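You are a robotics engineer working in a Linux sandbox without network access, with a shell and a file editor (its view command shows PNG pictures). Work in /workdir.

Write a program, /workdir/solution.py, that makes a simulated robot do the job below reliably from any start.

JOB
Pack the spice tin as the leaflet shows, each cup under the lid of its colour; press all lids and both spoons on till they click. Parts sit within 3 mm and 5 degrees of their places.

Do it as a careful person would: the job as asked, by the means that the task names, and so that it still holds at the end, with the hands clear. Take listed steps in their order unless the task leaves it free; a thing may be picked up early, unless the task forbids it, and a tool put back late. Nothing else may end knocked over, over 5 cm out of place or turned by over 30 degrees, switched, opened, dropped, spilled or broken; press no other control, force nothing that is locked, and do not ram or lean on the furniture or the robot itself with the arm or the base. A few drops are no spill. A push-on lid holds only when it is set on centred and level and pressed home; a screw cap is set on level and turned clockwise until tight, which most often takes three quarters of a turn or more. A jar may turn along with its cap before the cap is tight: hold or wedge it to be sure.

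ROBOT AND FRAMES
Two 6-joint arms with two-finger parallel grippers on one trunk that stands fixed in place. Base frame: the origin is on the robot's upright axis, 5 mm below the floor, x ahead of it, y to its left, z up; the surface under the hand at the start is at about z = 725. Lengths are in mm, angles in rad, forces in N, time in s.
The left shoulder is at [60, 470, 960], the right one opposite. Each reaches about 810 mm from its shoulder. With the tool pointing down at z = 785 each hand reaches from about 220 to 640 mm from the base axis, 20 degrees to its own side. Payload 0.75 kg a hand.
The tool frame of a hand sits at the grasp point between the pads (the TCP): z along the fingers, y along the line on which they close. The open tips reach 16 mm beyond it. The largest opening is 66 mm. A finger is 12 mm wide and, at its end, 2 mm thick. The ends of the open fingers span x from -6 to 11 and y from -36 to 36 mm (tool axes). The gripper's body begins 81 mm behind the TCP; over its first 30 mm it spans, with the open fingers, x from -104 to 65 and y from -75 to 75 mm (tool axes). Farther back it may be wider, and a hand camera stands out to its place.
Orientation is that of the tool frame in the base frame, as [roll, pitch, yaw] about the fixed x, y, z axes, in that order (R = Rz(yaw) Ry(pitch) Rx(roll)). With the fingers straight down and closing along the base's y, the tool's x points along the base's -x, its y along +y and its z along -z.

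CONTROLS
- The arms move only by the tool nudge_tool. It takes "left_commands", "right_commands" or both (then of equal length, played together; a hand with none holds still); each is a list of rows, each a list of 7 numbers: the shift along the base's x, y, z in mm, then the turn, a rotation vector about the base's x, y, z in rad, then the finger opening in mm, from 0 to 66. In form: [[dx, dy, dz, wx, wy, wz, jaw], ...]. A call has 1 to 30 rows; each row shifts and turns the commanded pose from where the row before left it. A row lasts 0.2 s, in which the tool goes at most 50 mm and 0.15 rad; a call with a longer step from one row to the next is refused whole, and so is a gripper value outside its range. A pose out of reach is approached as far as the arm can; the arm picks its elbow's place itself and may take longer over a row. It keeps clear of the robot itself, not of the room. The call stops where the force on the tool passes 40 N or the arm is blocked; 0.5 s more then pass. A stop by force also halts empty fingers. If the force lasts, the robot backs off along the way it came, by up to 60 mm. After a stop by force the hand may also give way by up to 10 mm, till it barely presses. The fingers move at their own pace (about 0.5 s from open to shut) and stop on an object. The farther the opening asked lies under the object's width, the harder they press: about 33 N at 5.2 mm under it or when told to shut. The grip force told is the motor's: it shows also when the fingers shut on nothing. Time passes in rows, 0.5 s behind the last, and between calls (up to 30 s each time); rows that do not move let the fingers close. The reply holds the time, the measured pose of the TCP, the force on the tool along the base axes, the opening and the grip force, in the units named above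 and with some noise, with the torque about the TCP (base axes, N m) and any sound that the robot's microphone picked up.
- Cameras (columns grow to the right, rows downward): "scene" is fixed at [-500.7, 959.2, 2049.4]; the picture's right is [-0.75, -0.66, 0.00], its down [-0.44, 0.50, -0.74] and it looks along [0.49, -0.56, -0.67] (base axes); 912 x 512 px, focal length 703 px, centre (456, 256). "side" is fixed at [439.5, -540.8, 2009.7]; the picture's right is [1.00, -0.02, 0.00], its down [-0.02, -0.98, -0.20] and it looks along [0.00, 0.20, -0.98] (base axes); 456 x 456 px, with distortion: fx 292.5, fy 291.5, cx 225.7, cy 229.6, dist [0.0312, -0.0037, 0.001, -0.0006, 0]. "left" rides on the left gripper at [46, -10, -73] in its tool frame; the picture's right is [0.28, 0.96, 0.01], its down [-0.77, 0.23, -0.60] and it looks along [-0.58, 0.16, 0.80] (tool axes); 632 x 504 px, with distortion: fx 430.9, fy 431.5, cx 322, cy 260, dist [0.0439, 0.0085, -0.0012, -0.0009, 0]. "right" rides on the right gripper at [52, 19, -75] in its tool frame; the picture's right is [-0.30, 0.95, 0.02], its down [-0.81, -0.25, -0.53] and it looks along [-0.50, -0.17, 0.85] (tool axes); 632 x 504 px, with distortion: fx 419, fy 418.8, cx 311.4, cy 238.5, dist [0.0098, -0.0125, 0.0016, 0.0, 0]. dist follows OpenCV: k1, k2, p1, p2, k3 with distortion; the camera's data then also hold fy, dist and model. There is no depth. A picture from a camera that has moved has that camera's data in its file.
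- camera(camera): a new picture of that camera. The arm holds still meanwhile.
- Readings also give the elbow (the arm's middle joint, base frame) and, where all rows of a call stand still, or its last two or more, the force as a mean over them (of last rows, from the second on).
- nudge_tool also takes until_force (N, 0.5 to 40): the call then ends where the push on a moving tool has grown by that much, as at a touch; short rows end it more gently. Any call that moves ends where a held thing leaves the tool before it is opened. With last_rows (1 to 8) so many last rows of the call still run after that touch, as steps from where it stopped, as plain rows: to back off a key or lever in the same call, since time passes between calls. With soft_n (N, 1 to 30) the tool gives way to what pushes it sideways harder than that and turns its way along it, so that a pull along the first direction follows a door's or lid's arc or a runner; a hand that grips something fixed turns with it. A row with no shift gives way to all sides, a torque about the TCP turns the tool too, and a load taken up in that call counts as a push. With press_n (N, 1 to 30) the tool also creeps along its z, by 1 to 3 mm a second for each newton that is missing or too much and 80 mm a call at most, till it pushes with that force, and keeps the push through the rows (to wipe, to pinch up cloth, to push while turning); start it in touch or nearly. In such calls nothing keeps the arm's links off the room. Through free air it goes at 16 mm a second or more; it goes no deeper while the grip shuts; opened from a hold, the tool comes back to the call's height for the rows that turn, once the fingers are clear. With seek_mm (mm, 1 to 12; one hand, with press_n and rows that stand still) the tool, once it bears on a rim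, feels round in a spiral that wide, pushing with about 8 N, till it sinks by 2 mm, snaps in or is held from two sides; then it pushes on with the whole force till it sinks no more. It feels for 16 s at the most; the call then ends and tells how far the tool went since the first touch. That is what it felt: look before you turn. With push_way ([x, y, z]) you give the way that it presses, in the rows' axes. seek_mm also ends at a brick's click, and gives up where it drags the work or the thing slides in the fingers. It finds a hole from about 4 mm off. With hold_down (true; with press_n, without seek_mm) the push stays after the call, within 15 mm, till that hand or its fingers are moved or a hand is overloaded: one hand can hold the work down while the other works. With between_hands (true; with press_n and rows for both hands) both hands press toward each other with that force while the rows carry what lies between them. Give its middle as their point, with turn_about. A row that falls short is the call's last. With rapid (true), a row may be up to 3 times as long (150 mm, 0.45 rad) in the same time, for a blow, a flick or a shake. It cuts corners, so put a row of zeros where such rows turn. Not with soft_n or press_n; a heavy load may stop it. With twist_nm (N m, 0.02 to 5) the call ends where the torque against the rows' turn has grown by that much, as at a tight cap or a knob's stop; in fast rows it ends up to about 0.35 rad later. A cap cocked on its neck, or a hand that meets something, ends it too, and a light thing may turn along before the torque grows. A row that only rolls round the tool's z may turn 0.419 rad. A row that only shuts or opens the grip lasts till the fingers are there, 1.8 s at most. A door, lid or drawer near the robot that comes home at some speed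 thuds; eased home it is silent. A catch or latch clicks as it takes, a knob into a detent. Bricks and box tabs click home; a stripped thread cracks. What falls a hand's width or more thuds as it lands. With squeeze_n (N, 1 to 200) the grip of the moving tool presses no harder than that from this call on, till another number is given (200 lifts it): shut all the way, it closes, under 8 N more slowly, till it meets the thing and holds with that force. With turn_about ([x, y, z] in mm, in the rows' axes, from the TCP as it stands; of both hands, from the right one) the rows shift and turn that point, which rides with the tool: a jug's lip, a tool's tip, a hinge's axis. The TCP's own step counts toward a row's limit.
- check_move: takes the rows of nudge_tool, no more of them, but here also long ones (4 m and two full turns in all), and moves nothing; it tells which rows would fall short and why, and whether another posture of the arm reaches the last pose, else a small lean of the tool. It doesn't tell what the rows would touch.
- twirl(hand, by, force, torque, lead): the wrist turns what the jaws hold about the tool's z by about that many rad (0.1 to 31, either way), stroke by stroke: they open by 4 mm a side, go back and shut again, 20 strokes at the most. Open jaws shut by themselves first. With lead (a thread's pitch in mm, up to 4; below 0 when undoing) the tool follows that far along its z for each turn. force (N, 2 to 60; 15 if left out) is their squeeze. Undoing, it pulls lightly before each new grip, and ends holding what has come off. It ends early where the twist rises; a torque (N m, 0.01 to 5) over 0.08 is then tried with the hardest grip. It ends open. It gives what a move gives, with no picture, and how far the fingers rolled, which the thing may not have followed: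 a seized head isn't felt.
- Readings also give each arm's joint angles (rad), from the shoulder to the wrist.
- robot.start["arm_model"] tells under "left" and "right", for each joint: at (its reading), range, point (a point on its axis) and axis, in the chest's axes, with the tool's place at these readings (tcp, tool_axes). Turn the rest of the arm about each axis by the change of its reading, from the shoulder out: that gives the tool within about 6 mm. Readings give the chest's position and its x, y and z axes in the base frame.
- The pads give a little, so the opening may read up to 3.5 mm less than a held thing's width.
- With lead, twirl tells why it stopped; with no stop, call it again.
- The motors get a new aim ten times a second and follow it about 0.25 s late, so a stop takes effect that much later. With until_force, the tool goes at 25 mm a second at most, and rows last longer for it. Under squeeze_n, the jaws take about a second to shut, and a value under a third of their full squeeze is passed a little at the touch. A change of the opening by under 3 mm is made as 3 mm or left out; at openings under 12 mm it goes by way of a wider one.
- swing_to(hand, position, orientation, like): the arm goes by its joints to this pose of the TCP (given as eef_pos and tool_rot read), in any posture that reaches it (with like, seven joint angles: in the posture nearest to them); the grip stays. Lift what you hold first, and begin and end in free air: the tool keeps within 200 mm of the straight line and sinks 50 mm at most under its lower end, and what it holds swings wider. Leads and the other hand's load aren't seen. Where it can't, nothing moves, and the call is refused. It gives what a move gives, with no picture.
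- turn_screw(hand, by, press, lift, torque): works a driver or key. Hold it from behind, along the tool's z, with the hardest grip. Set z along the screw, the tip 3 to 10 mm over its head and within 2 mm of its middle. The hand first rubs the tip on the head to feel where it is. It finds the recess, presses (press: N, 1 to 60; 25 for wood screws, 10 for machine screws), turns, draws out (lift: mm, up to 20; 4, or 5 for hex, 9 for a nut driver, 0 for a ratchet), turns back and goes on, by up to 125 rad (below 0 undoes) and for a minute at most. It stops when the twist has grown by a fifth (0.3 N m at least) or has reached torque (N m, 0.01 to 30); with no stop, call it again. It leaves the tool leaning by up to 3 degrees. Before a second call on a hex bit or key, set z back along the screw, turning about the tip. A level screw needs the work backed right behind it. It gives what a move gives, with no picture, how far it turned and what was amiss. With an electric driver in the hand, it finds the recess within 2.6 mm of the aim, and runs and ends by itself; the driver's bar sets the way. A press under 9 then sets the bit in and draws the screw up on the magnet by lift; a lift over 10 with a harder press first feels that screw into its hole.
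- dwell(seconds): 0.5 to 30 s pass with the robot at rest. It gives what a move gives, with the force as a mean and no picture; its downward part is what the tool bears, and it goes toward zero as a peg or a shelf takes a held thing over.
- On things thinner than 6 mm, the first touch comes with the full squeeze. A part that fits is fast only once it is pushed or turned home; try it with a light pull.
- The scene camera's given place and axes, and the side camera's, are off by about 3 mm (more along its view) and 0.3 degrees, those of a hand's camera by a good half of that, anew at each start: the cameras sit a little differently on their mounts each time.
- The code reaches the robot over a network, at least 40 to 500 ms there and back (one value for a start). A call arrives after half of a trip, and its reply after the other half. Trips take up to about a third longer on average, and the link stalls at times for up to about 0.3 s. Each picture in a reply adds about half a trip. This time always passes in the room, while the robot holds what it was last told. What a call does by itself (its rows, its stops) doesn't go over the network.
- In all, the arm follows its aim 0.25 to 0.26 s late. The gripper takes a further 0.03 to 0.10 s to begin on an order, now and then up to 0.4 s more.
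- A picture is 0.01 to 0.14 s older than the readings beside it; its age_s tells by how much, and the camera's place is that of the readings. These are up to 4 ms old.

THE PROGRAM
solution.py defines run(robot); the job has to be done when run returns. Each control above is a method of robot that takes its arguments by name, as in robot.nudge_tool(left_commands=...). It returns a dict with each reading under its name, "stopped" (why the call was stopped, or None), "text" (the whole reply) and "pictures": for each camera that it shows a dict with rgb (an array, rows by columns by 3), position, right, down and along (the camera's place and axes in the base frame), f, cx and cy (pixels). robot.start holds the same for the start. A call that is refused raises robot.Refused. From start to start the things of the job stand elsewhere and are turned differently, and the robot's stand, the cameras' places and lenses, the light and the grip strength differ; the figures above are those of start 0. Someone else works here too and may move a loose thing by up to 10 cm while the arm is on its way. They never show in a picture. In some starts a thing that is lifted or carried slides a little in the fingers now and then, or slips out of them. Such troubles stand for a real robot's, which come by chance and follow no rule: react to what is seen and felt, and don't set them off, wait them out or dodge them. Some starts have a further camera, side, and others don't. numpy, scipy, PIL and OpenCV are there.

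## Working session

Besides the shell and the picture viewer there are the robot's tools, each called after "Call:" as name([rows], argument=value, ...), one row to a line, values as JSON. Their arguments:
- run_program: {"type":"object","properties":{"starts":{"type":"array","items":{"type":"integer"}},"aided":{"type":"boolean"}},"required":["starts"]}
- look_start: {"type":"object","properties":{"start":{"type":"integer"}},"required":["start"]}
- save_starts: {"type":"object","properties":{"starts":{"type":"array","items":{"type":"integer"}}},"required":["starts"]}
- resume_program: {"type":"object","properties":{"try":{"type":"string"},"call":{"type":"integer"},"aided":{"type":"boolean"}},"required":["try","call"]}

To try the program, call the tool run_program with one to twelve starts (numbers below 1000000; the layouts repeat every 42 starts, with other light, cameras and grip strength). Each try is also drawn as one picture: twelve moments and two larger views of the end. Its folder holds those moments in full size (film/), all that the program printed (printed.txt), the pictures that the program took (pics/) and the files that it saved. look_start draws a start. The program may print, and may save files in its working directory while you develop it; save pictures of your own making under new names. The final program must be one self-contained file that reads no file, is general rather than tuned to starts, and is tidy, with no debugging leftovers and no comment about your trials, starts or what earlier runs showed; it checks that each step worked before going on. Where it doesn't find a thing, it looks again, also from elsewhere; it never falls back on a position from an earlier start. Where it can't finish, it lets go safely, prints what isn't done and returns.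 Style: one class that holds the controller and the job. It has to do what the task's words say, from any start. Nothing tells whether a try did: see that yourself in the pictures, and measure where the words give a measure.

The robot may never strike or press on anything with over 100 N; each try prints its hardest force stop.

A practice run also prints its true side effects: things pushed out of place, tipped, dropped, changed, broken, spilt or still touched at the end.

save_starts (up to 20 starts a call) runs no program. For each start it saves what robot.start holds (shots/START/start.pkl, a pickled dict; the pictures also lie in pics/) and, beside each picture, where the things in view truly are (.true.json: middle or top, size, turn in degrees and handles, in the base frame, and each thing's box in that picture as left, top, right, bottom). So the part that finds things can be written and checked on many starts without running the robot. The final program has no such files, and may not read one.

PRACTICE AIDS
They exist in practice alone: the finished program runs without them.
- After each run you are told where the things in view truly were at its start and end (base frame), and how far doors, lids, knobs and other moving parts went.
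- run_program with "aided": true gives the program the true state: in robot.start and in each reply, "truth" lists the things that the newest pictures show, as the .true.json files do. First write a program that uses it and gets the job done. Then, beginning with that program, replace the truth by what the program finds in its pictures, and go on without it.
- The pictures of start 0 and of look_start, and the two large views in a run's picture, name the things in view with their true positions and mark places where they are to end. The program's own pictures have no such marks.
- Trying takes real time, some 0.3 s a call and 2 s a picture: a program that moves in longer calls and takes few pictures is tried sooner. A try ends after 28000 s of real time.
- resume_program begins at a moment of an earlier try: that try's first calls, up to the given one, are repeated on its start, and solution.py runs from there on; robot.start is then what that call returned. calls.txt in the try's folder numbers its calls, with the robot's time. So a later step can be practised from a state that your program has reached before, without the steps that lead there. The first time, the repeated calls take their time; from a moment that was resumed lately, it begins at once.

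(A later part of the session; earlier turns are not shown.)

View /workdir/v/a.png

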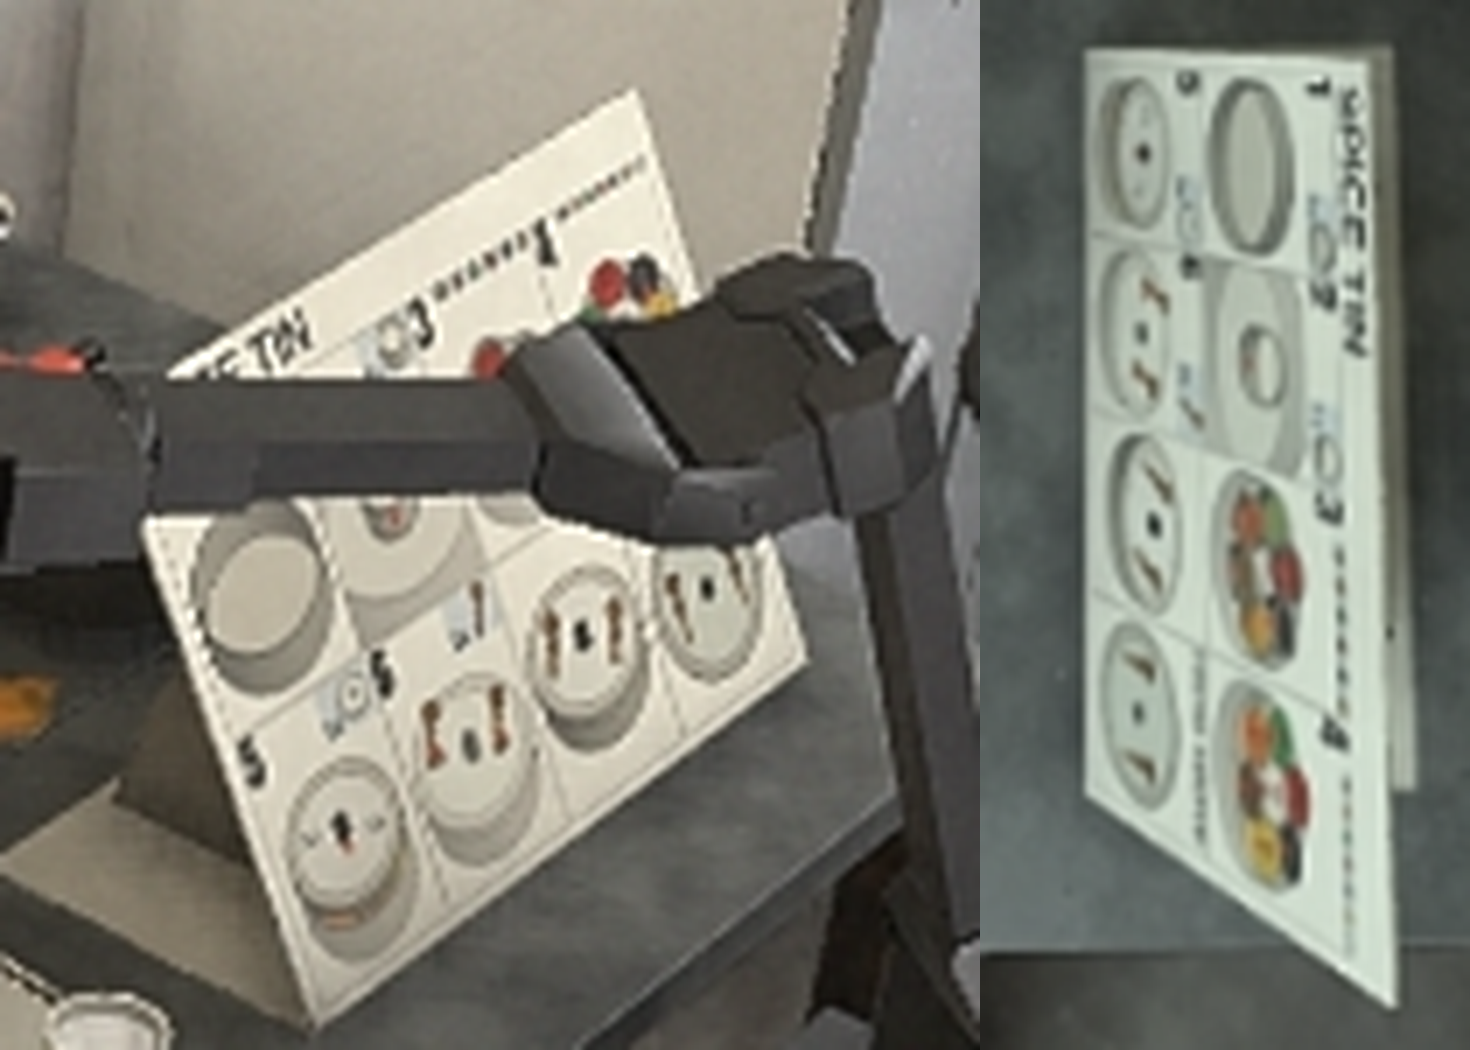

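View /workdir/v/b.png

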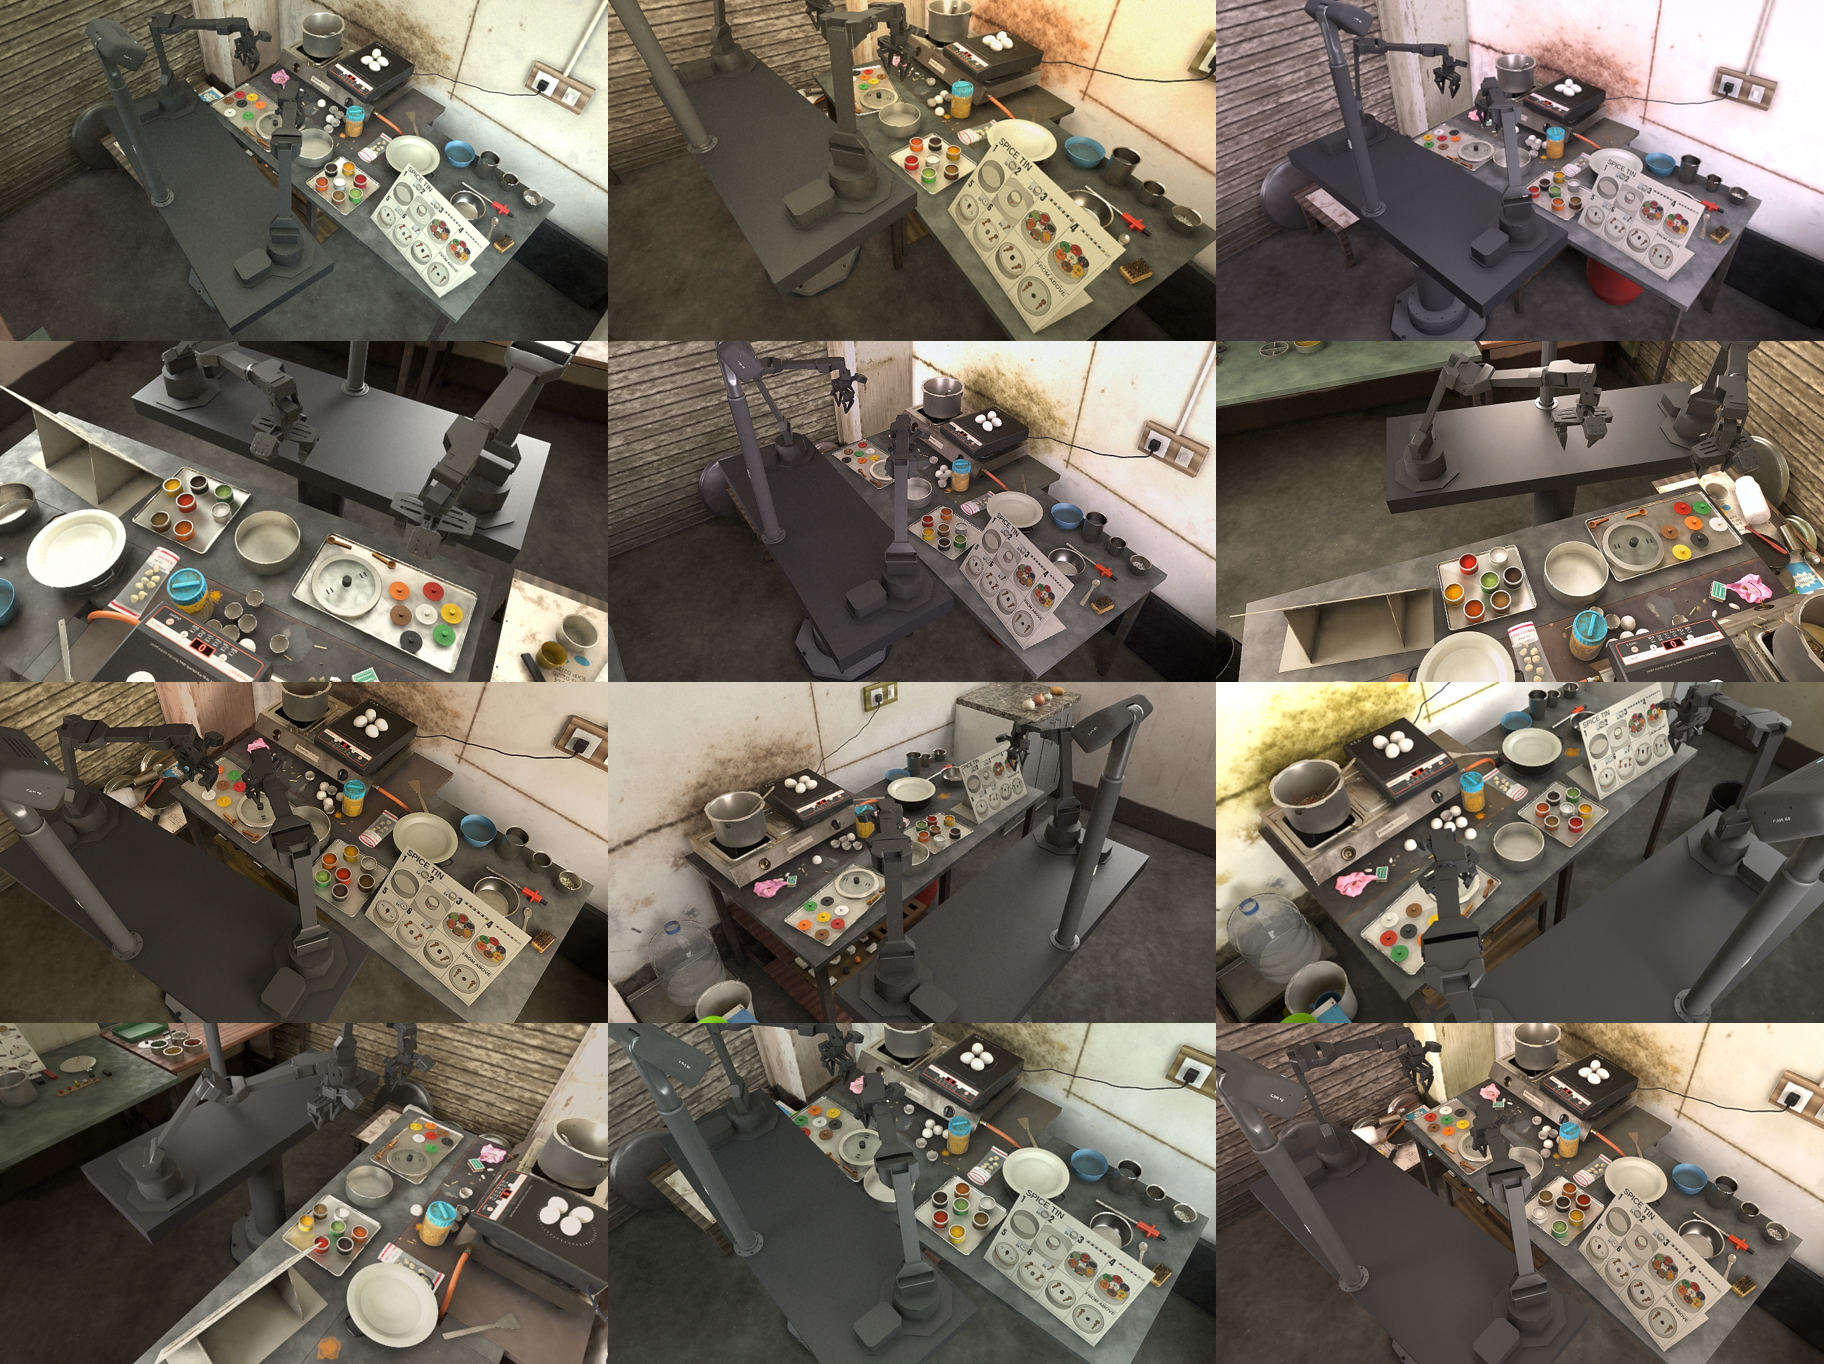

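```bash
cd /workdir && python3 -c "
from PIL import Image
ims=[Image.open(f'shots/{i}/pics/000_scene.png') for i in (15,25,30,34)]
c=Image.new('RGB',(912*2,512*2))
for i,m in enumerate(ims): c.paste(m,(912*(i%2),512*(i//2)))
c.save('v/b.png')
im=Image.open('shots/2/pics/000_scene.png')
im.crop((490,190,800,512)).resize((1240,1288),Image.LANCZOS).save('v/a.png')
"
```

```text
(no output)
```

View /workdir/v/a.png

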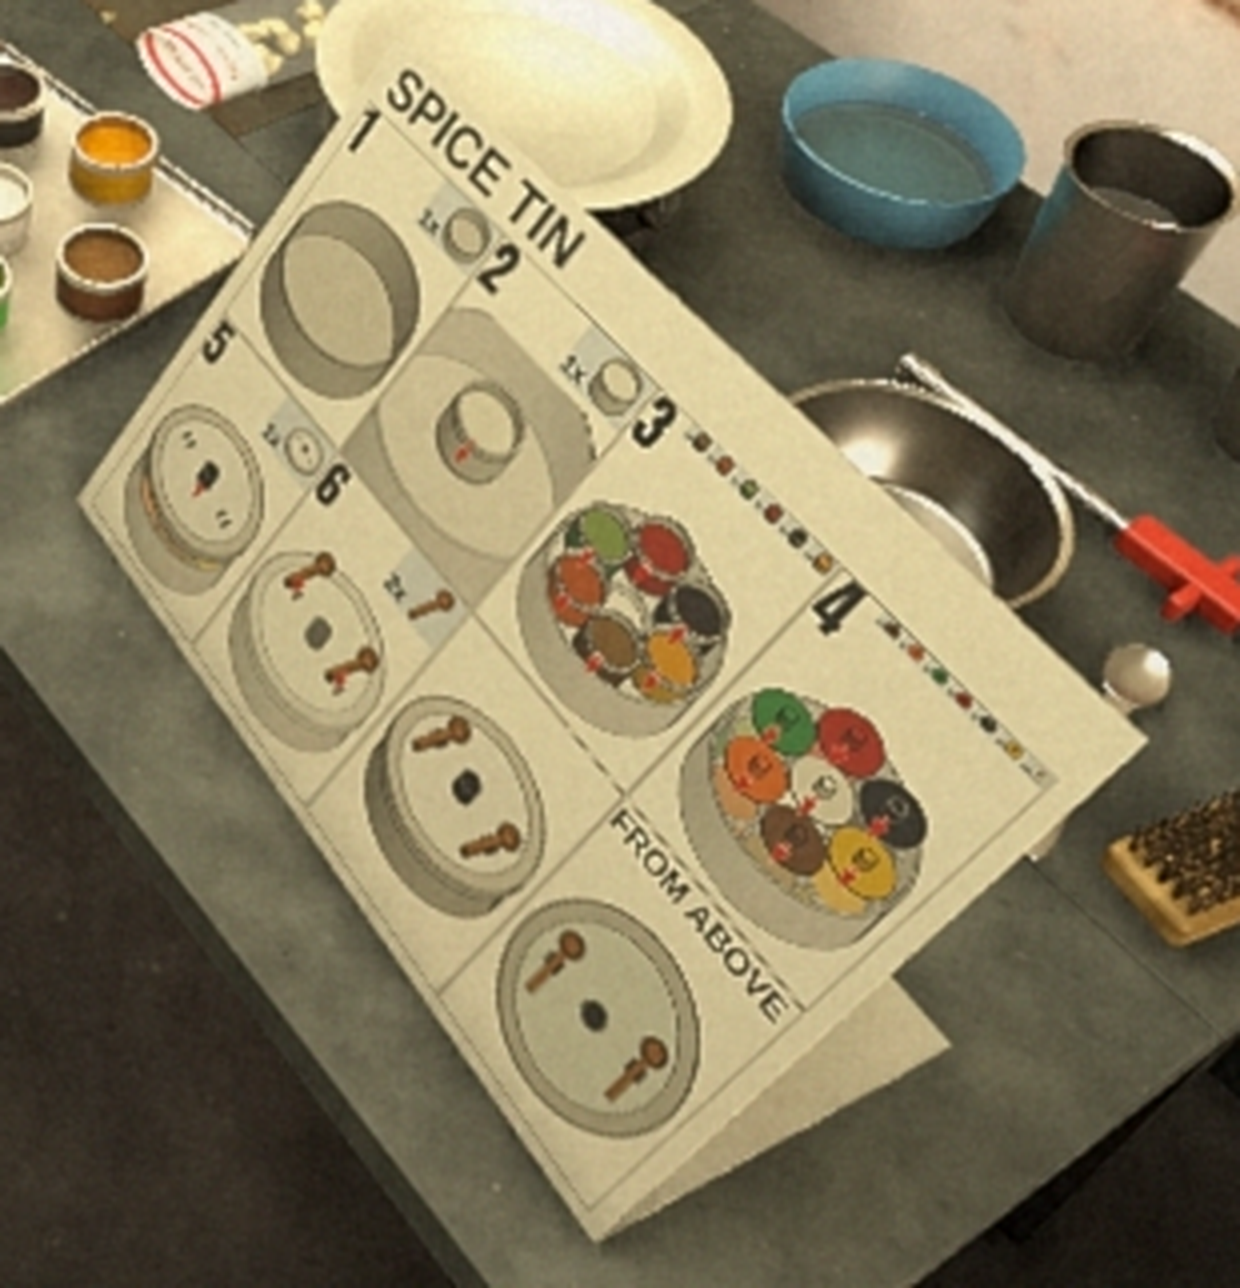

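View /workdir/v/b.png

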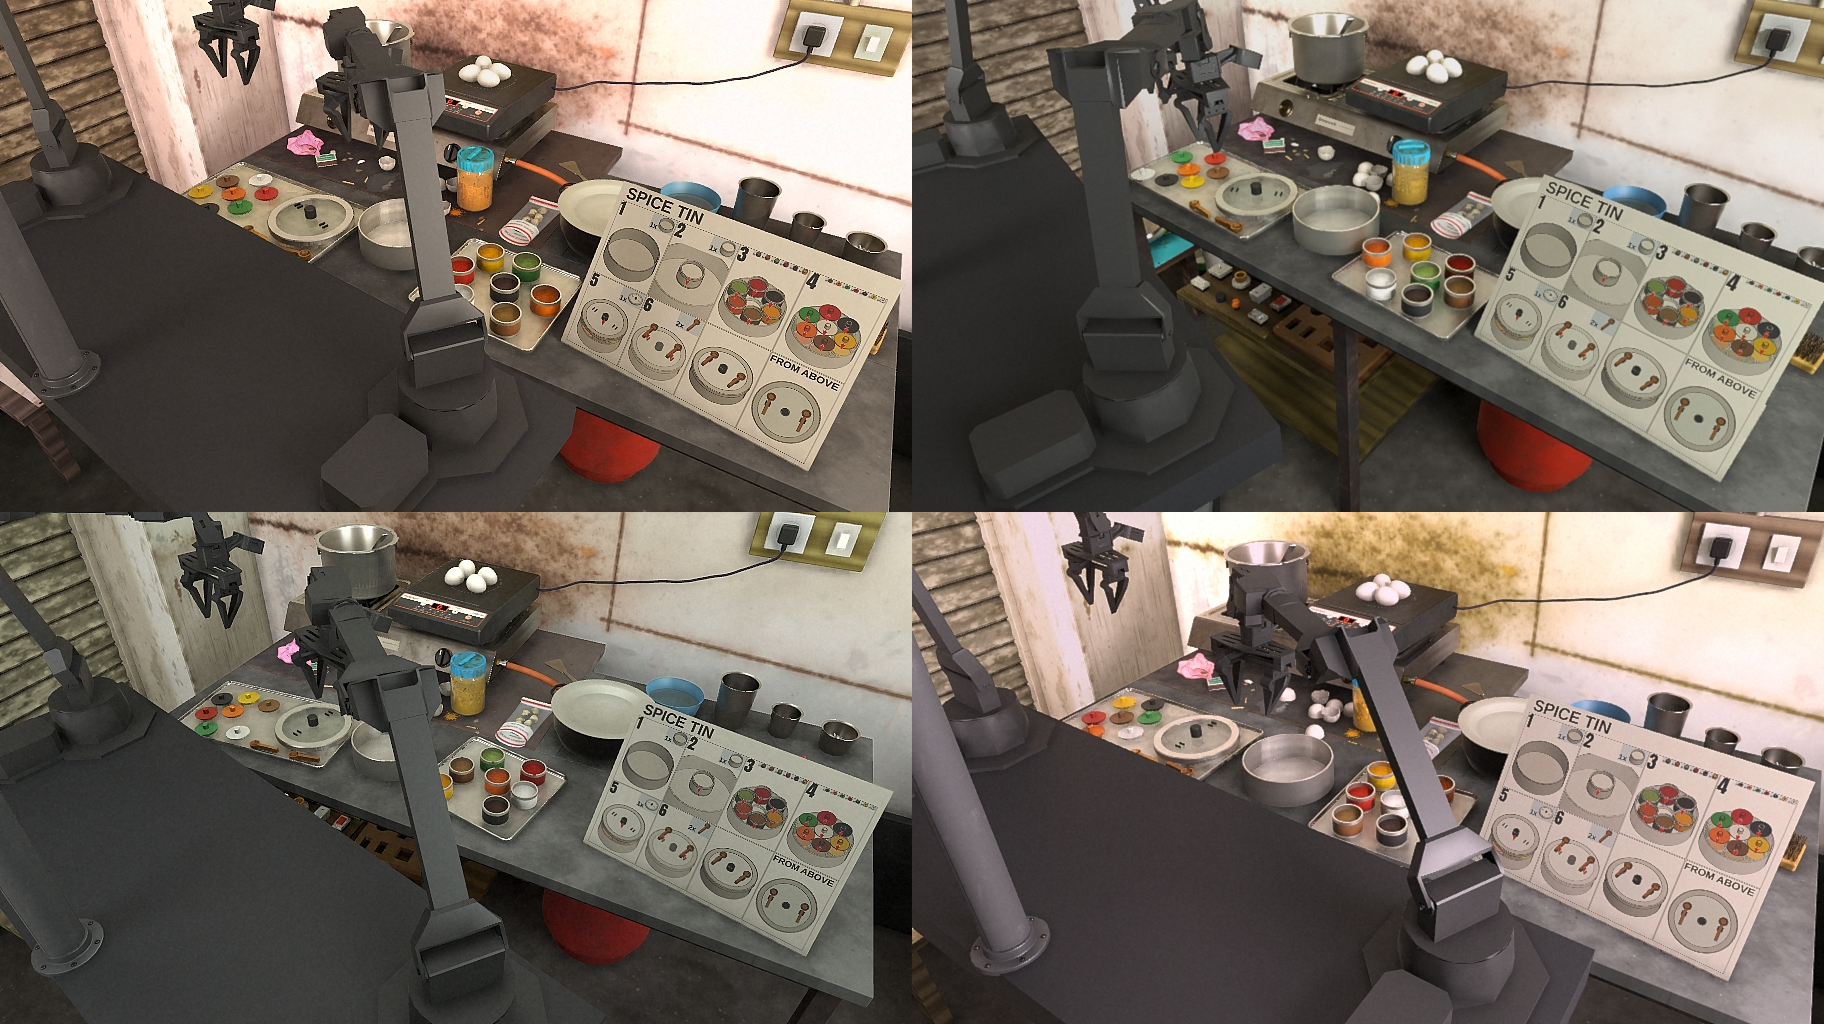

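Call:
look_start(start=4)

```text
clock: 0.0
left_eef_pos: [370.9, 396.9, 973.9]
left_tool_rot: [3.14, -0.011, -3.141]
left_ft_force: [0.7, 0.1, -0.3]
left_moment: [0.0, -0.06, -0.03]
left_gripper_width: 66.1
left_finger_force: 0.1
left_joint angles: [0.23, -0.08, 0.0, 1.955, 0.002, 1.278, 0.229]
left_elbow: [95.0, 462.0, 1263.8]
right_eef_pos: [286.3, 44.1, 966.0]
right_tool_rot: [-3.124, -0.007, -3.14]
right_ft_force: [-2.5, -4.9, -1.4]
right_moment: [0.05, 0.0, -0.02]
right_gripper_width: 66.1
right_finger_force: 0.1
right_joint angles: [1.157, 0.906, 0.0, 0.438, 0.0, 1.817, 1.154]
right_elbow: [170.1, -220.0, 1097.9]
chest position: [0.0, -0.0, 960.2]
chest axes: [[1.0, 0.0, 0.0], [0.0, 1.0, 0.0], [0.0, 0.0, 1.0]]
pictures: runs/003_start4/pics/000_scene.png, runs/003_start4/pics/000_right.png, runs/003_start4/pics/000_left.png, runs/003_start4/pics/000_side.png
```

```bash
cd /workdir && cat > v/leaf.py <<'E'
from PIL import Image
import pickle,json,numpy as np,cv2
tiles=[]
for i in range(40):
    d=pickle.load(open(f'/workdir/shots/{i}/start.pkl','rb'))
    t=json.load(open(f'/workdir/shots/{i}/pics/000_scene.true.json'))['things']
    t={x['name']:x for x in t}
    p=d['pictures'].get('side')
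    print(i,p['position'],p['along'],p['f'],p['rgb'].shape,d['pictures']['scene']['f'],d['pictures']['scene']['rgb'].shape,d['left_eef_pos'],d['right_eef_pos'],d['right_tool_rot'],d['pictures']['left']['f'],d['pictures']['left']['rgb'].shape)
    tiles.append(cv2.resize(p['rgb'],(380,380)))
Image.fromarray(np.vstack([np.hstack(tiles[r*5:r*5+5]) for r in range(4)])).save('v/a.png')
E
python3 v/leaf.py
```

```text
0 [ 439.5 -540.8 2009.7] [ 0.0042  0.2002 -0.9797] 292.5 (456, 456, 3) 703.4 (512, 912, 3) [449.1, 271.3, 965.8] [338.0, -108.0, 1046.8] [-3.131, -0.007, -3.141] 430.9 (504, 632, 3)
1 [ 731.4 -383.9 1957.8] [-0.401   0.1288 -0.907 ] 341.0 (456, 456, 3) 703.4 (512, 912, 3) [344.0, 239.1, 1070.6] [347.2, -68.9, 977.9] [-3.128, -0.007, -3.14] 384.7 (504, 632, 3)
2 [ 768.1 -352.8 2307.7] [-0.2595  0.0097 -0.9657] 405.3 (456, 456, 3) 511.1 (512, 912, 3) [335.9, 111.5, 1026.3] [385.5, -260.6, 983.7] [-3.135, -0.012, -3.14] 422.9 (504, 632, 3)
3 [ -72.7 -558.3 2282.9] [ 0.2297  0.2266 -0.9465] 472.2 (456, 456, 3) 703.4 (512, 912, 3) [394.5, 256.2, 993.7] [346.8, -66.5, 968.7] [-3.129, -0.01, -3.141] 416.4 (504, 632, 3)
4 [-435.5 -749.8 1941. ] [ 0.5161  0.4317 -0.7398] 451.3 (456, 456, 3) 654.2 (512, 912, 3) [370.9, 396.9, 973.9] [286.3, 44.1, 966.0] [-3.124, -0.007, -3.14] 369.0 (504, 632, 3)
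5 [ 475.6   47.9 2008.4] [-0.1055 -0.1114 -0.9882] 399.5 (456, 456, 3) 703.4 (512, 912, 3) [297.6, 374.3, 1048.0] [352.4, -29.0, 958.6] [-3.128, -0.009, -3.141] 405.0 (504, 632, 3)
6 [-148.6 -883.5 2108.8] [ 0.3312  0.4545 -0.8268] 492.6 (456, 456, 3) 612.9 (512, 912, 3) [407.8, 290.1, 1016.0] [285.9, -51.9, 1063.1] [-3.129, -0.007, -3.14] 372.6 (504, 632, 3)
7 [ 598.   -21.2 1973.3] [-0.2453 -0.0838 -0.9658] 297.8 (456, 456, 3) 667.7 (512, 912, 3) [277.3, 85.7, 1052.5] [328.9, -132.3, 1034.3] [-3.131, -0.007, -3.14] 375.0 (504, 632, 3)
8 [ 567.4  -73.  2014.4] [-0.1067 -0.0136 -0.9942] 364.2 (456, 456, 3) 703.4 (512, 912, 3) [358.7, 215.1, 992.2] [441.4, -733.1, 930.4] [3.133, -0.014, -3.141] 434.3 (504, 632, 3)
9 [ 946.  -185.5 2295. ] [-0.365   0.0396 -0.9302] 409.6 (456, 456, 3) 703.4 (512, 912, 3) [333.7, 324.5, 1013.8] [388.8, -621.4, 962.4] [3.127, -0.033, -3.14] 445.6 (504, 632, 3)
10 [-145.5 -950.7 1879. ] [ 0.3811  0.5445 -0.7472] 585.0 (456, 456, 3) 525.5 (512, 912, 3) [399.6, 323.9, 984.9] [353.3, -16.6, 989.7] [-3.127, -0.009, -3.14] 392.4 (504, 632, 3)
11 [ -51.6 -241.4 2345.2] [ 0.2197  0.0552 -0.974 ] 385.7 (456, 456, 3) 699.4 (512, 912, 3) [350.4, 276.7, 1006.2] [289.6, -11.2, 1005.8] [-3.13, -0.007, -3.14] 398.0 (504, 632, 3)
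12 [ 694.3 -248.2 1995. ] [-0.2427  0.1062 -0.9643] 297.2 (456, 456, 3) 633.8 (512, 912, 3) [398.4, 341.7, 1041.2] [347.1, -64.7, 971.9] [-3.13, -0.009, -3.14] 394.8 (504, 632, 3)
13 [ -362.8 -1373.7  2213.2] [ 0.3706  0.5746 -0.7297] 615.4 (456, 456, 3) 692.0 (512, 912, 3) [373.3, 188.5, 1008.6] [380.4, -173.2, 972.8] [-3.131, -0.01, -3.141] 359.2 (504, 632, 3)
14 [ -735.4 -1399.6  1909.6] [ 0.5917  0.5602 -0.5797] 615.4 (456, 456, 3) 424.7 (512, 912, 3) [327.5, 134.6, 1054.5] [314.3, -164.1, 1058.1] [-3.131, -0.005, -3.14] 407.5 (504, 632, 3)
15 [ 746.   -77.4 1943.4] [-0.3336 -0.0826 -0.9391] 313.3 (456, 456, 3) 635.3 (512, 912, 3) [333.1, 253.9, 1051.7] [344.6, -80.0, 1010.0] [-3.131, -0.009, -3.14] 352.1 (504, 632, 3)
16 [ 790.8 -321.8 1942.6] [-0.3689  0.0848 -0.9256] 298.1 (456, 456, 3) 703.4 (512, 912, 3) [365.4, 203.5, 998.2] [400.2, -120.1, 969.7] [-3.13, -0.01, -3.14] 398.7 (504, 632, 3)
17 [ 721.3 -227.3 1955.3] [-0.354   0.1041 -0.9295] 285.2 (456, 456, 3) 413.1 (512, 912, 3) [399.0, 305.0, 980.7] [351.4, -39.9, 985.6] [-3.127, -0.009, -3.142] 422.5 (504, 632, 3)
18 [ 513.1 -362.1 2029.3] [-0.2119  0.1109 -0.971 ] 344.2 (456, 456, 3) 700.7 (512, 912, 3) [439.1, 309.0, 1018.5] [275.0, -92.0, 1064.1] [-3.129, -0.005, -3.14] 382.9 (504, 632, 3)
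19 [ 885.4 -166.8 1939.7] [-0.4084  0.0316 -0.9122] 284.7 (456, 456, 3) 703.4 (512, 912, 3) [433.2, 403.4, 969.5] [288.3, -31.3, 1045.7] [-3.129, -0.007, 3.142] 425.1 (504, 632, 3)
20 [ -595.9 -1323.1  2130.6] [ 0.4774  0.5435 -0.6905] 621.6 (456, 456, 3) 641.6 (512, 912, 3) [373.4, 187.8, 1021.7] [320.6, -149.9, 1026.3] [-3.131, -0.007, 3.142] 407.1 (504, 632, 3)
21 [ 812.2 -181.4 2315.6] [-0.2552  0.0095 -0.9669] 400.3 (456, 456, 3) 703.4 (512, 912, 3) [375.2, 184.8, 970.0] [392.5, -142.9, 957.3] [-3.131, -0.009, -3.142] 441.3 (504, 632, 3)
22 [ 919.3 -171.9 2294.6] [-0.3454 -0.0276 -0.938 ] 397.9 (456, 456, 3) 569.2 (512, 912, 3) [328.4, 133.8, 1045.0] [332.4, -119.9, 1000.5] [-3.131, -0.01, -3.14] 381.7 (504, 632, 3)
23 [-728.  -935.8 2163.5] [ 0.5966  0.4037 -0.6936] 621.6 (456, 456, 3) 402.9 (512, 912, 3) [377.5, 319.2, 1042.5] [283.3, -62.0, 1045.5] [-3.131, -0.008, -3.138] 425.6 (504, 632, 3)
24 [-681.9 -951.6 2149. ] [ 0.5954  0.4135 -0.6889] 597.6 (456, 456, 3) 520.4 (512, 912, 3) [421.8, 303.9, 994.5] [285.9, -48.0, 1048.0] [-3.129, -0.007, -3.14] 381.2 (504, 632, 3)
25 [ 577.7 -492.3 2019.7] [-0.0435  0.2017 -0.9785] 275.4 (456, 456, 3) 634.6 (512, 912, 3) [374.6, 185.0, 977.1] [327.7, -134.2, 1009.1] [-3.129, -0.011, -3.142] 362.6 (504, 632, 3)
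26 [ -687.7 -1289.1  2015.1] [ 0.5477  0.5487 -0.6317] 634.1 (456, 456, 3) 440.8 (512, 912, 3) [335.1, 114.1, 979.3] [335.1, -114.3, 1013.8] [-3.129, -0.007, -3.14] 373.7 (504, 632, 3)
27 [ 778.2  -55.1 1975.7] [-0.255  -0.0576 -0.9652] 284.1 (456, 456, 3) 703.4 (512, 912, 3) [347.7, 232.5, 1005.5] [344.6, -79.6, 1005.2] [-3.131, -0.007, 3.142] 406.0 (504, 632, 3)
28 [ 632.6 -236.7 2007.9] [-0.153   0.1094 -0.9822] 381.8 (456, 456, 3) 619.8 (512, 912, 3) [347.4, 316.7, 1035.3] [381.0, -633.8, 920.4] [3.124, -0.031, -3.141] 434.7 (504, 632, 3)
29 [ 505.8    4.5 2032.7] [-0.0932 -0.0211 -0.9954] 283.2 (456, 456, 3) 703.4 (512, 912, 3) [356.1, 453.7, 1065.6] [353.9, 4.8, 982.9] [-3.127, -0.011, 3.142] 368.9 (504, 632, 3)
30 [ 310.9 -131.5 2020.6] [ 0.086   0.0532 -0.9949] 313.4 (456, 456, 3) 630.0 (512, 912, 3) [298.7, 333.5, 1030.0] [289.4, 6.1, 985.2] [-3.129, -0.007, -3.138] 357.3 (504, 632, 3)
31 [ 767.3    2.6 1945.7] [-0.3303 -0.0724 -0.9411] 291.6 (456, 456, 3) 703.4 (512, 912, 3) [382.4, 169.1, 991.1] [400.3, -194.0, 983.6] [-3.133, -0.01, 3.142] 446.6 (504, 632, 3)
32 [ 722.5 -149.  1931.5] [-0.3283 -0.0061 -0.9446] 322.0 (456, 456, 3) 525.4 (512, 912, 3) [451.2, 330.9, 986.0] [332.0, -122.9, 1006.0] [-3.129, -0.009, 3.141] 441.0 (504, 632, 3)
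33 [ 696.2  -99.7 1960.7] [-0.3502  0.0025 -0.9367] 285.8 (456, 456, 3) 694.2 (512, 912, 3) [373.4, 365.3, 1043.7] [288.8, 11.1, 946.0] [-3.128, -0.007, -3.138] 353.1 (504, 632, 3)
34 [ 350.  -173.2 2025.8] [-0.0339  0.1127 -0.9931] 289.5 (456, 456, 3) 672.7 (512, 912, 3) [356.8, 474.9, 1009.4] [286.9, 34.9, 944.4] [-3.126, -0.007, -3.142] 341.2 (504, 632, 3)
35 [ 228.7 -400.4 2015.4] [ 0.0284  0.1731 -0.9845] 298.9 (456, 456, 3) 703.4 (512, 912, 3) [370.0, 295.2, 1063.2] [346.9, -68.4, 1010.2] [-3.13, -0.01, -3.14] 395.8 (504, 632, 3)
36 [ 538.1 -328.5 2010.4] [-0.1555 -0.0244 -0.9875] 364.2 (456, 456, 3) 703.4 (512, 912, 3) [347.5, 70.1, 1032.5] [355.3, -220.9, 1033.6] [-3.133, -0.009, 3.14] 386.5 (504, 632, 3)
37 [-296.  1104.  1440.6] [ 0.5167 -0.7205 -0.4626] 621.6 (456, 456, 3) 668.3 (512, 912, 3) [420.3, 410.6, 1001.2] [288.8, -28.2, 1052.8] [-3.13, -0.007, -3.141] 339.9 (504, 632, 3)
38 [ 697.6 -197.6 2001.3] [-0.2971  0.0649 -0.9526] 305.4 (456, 456, 3) 703.4 (512, 912, 3) [331.4, 255.1, 1054.2] [348.5, -57.8, 975.8] [-3.129, -0.007, -3.14] 378.3 (504, 632, 3)
39 [ 557.4 -380.2 1984.2] [-0.2376  0.1841 -0.9538] 385.6 (456, 456, 3) 672.6 (512, 912, 3) [412.4, 406.0, 972.2] [288.4, -29.2, 1046.6] [-3.129, -0.007, -3.14] 438.5 (504, 632, 3)
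```

View /workdir/v/a.png

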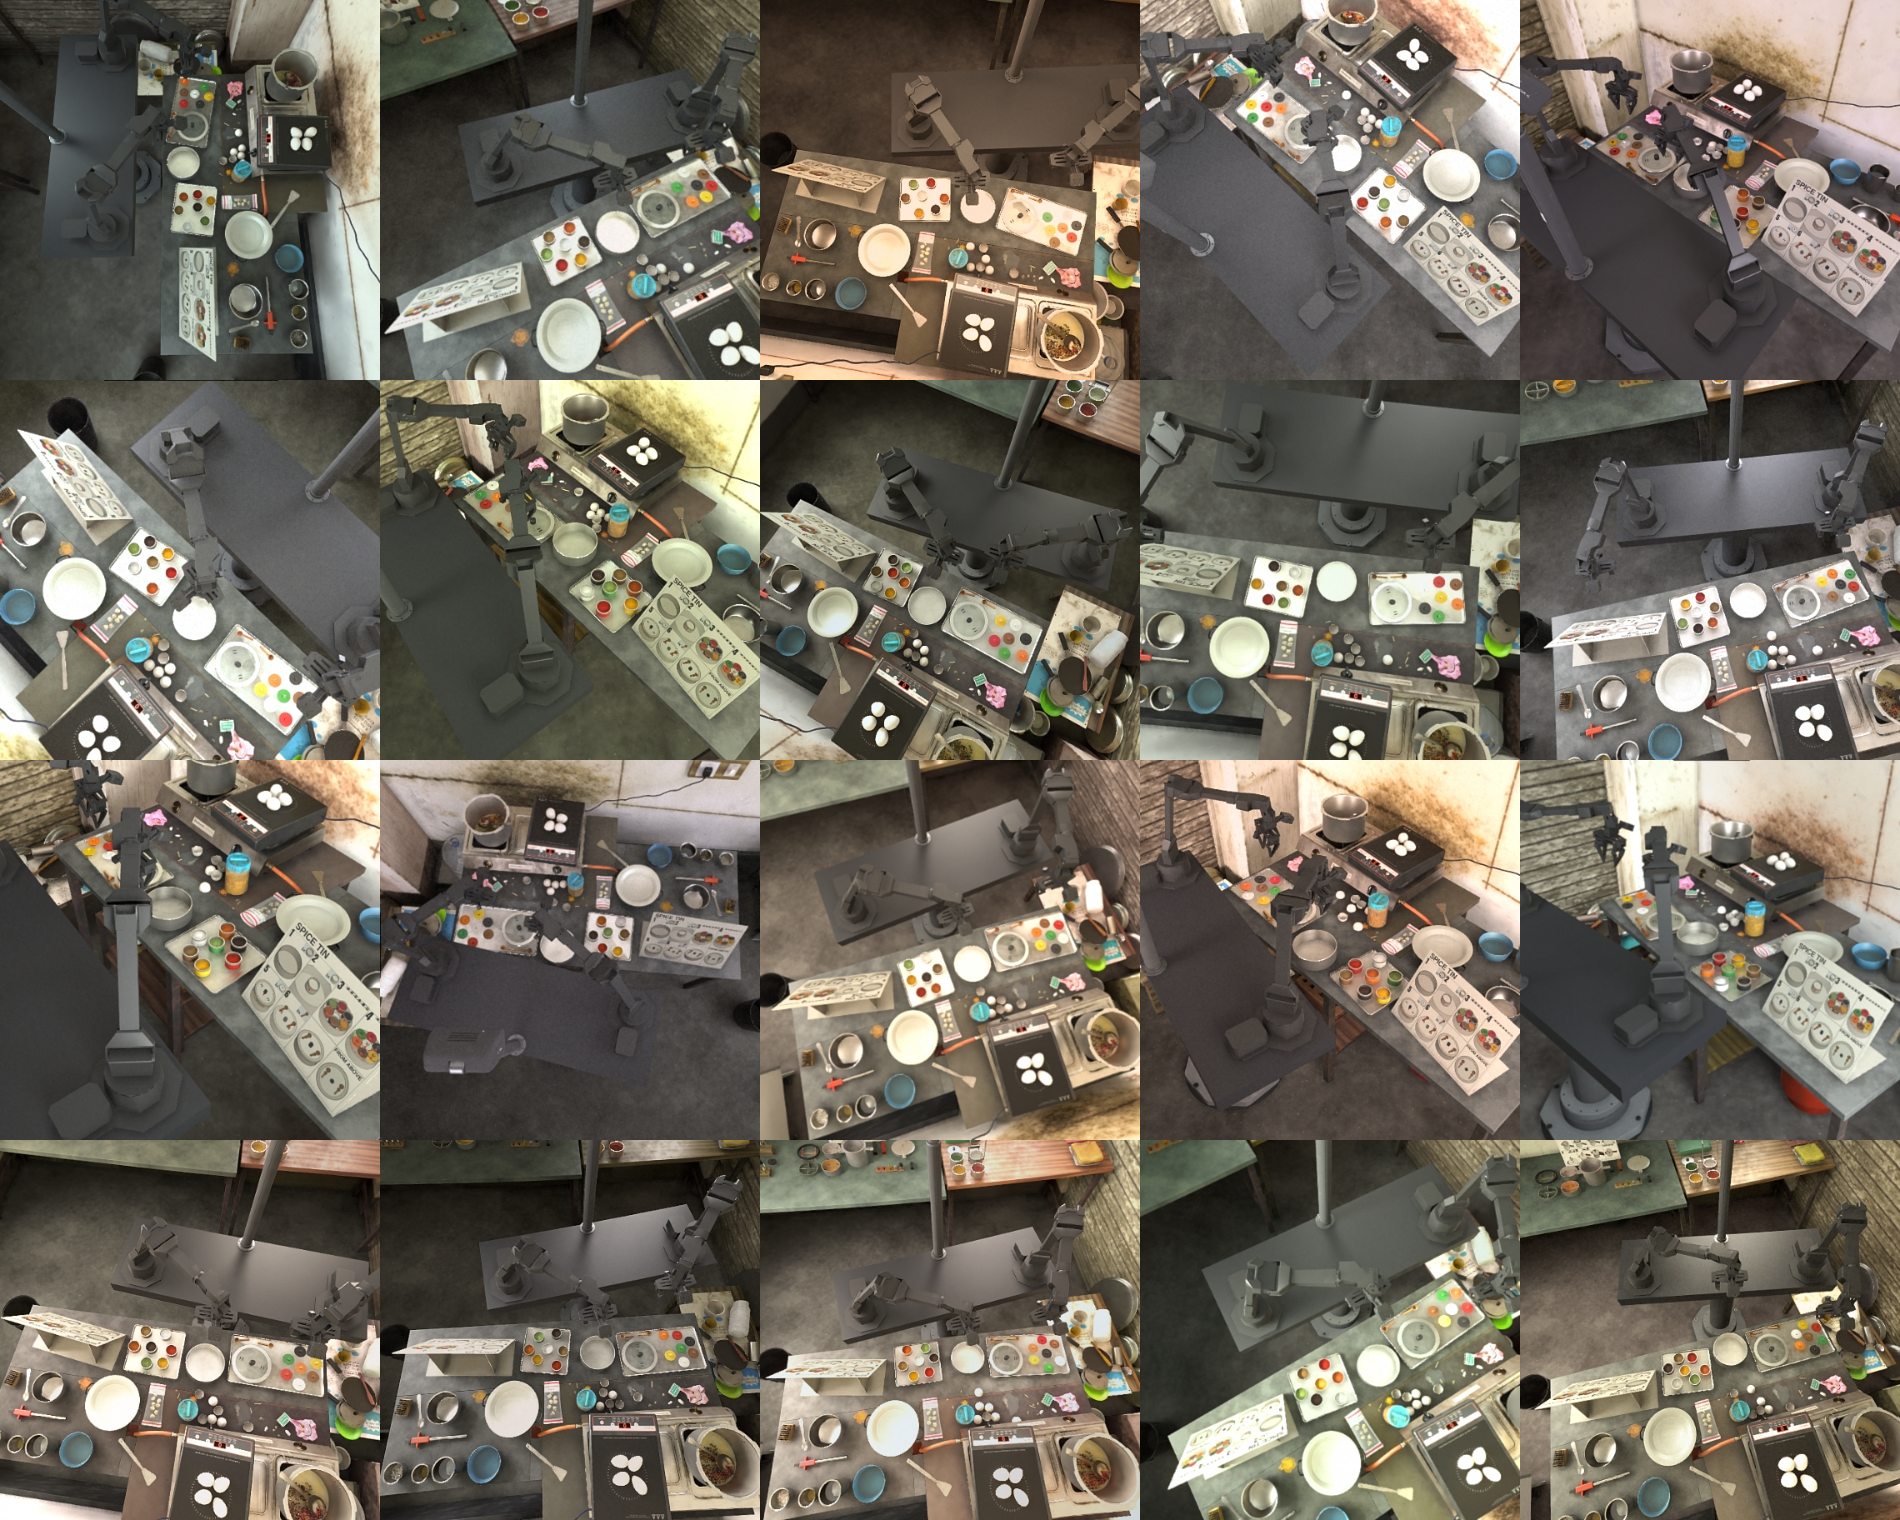

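```bash
cd /workdir && python3 -c "
from PIL import Image
a=Image.open('runs/003_start4/pics/000_scene.png');b=Image.open('runs/003_start4/pics/000_right.png');d=Image.open('runs/003_start4/pics/000_left.png')
c=Image.new('RGB',(1264,1016));c.paste(a,(0,0));c.paste(b,(0,512));c.paste(d,(632,512));c.save('v/a.png')
ims=[Image.open(f'shots/{i}/pics/000_{h}.png').resize((474,378)) for i in (1,2,3,5,6,7) for h in ('right','left')]
c=Image.new('RGB',(474*4,378*3))
for i,m in enumerate(ims): c.paste(m,(474*(i%4),378*(i//4)))
c.save('v/b.png')
"
```

```text
(no output)
```

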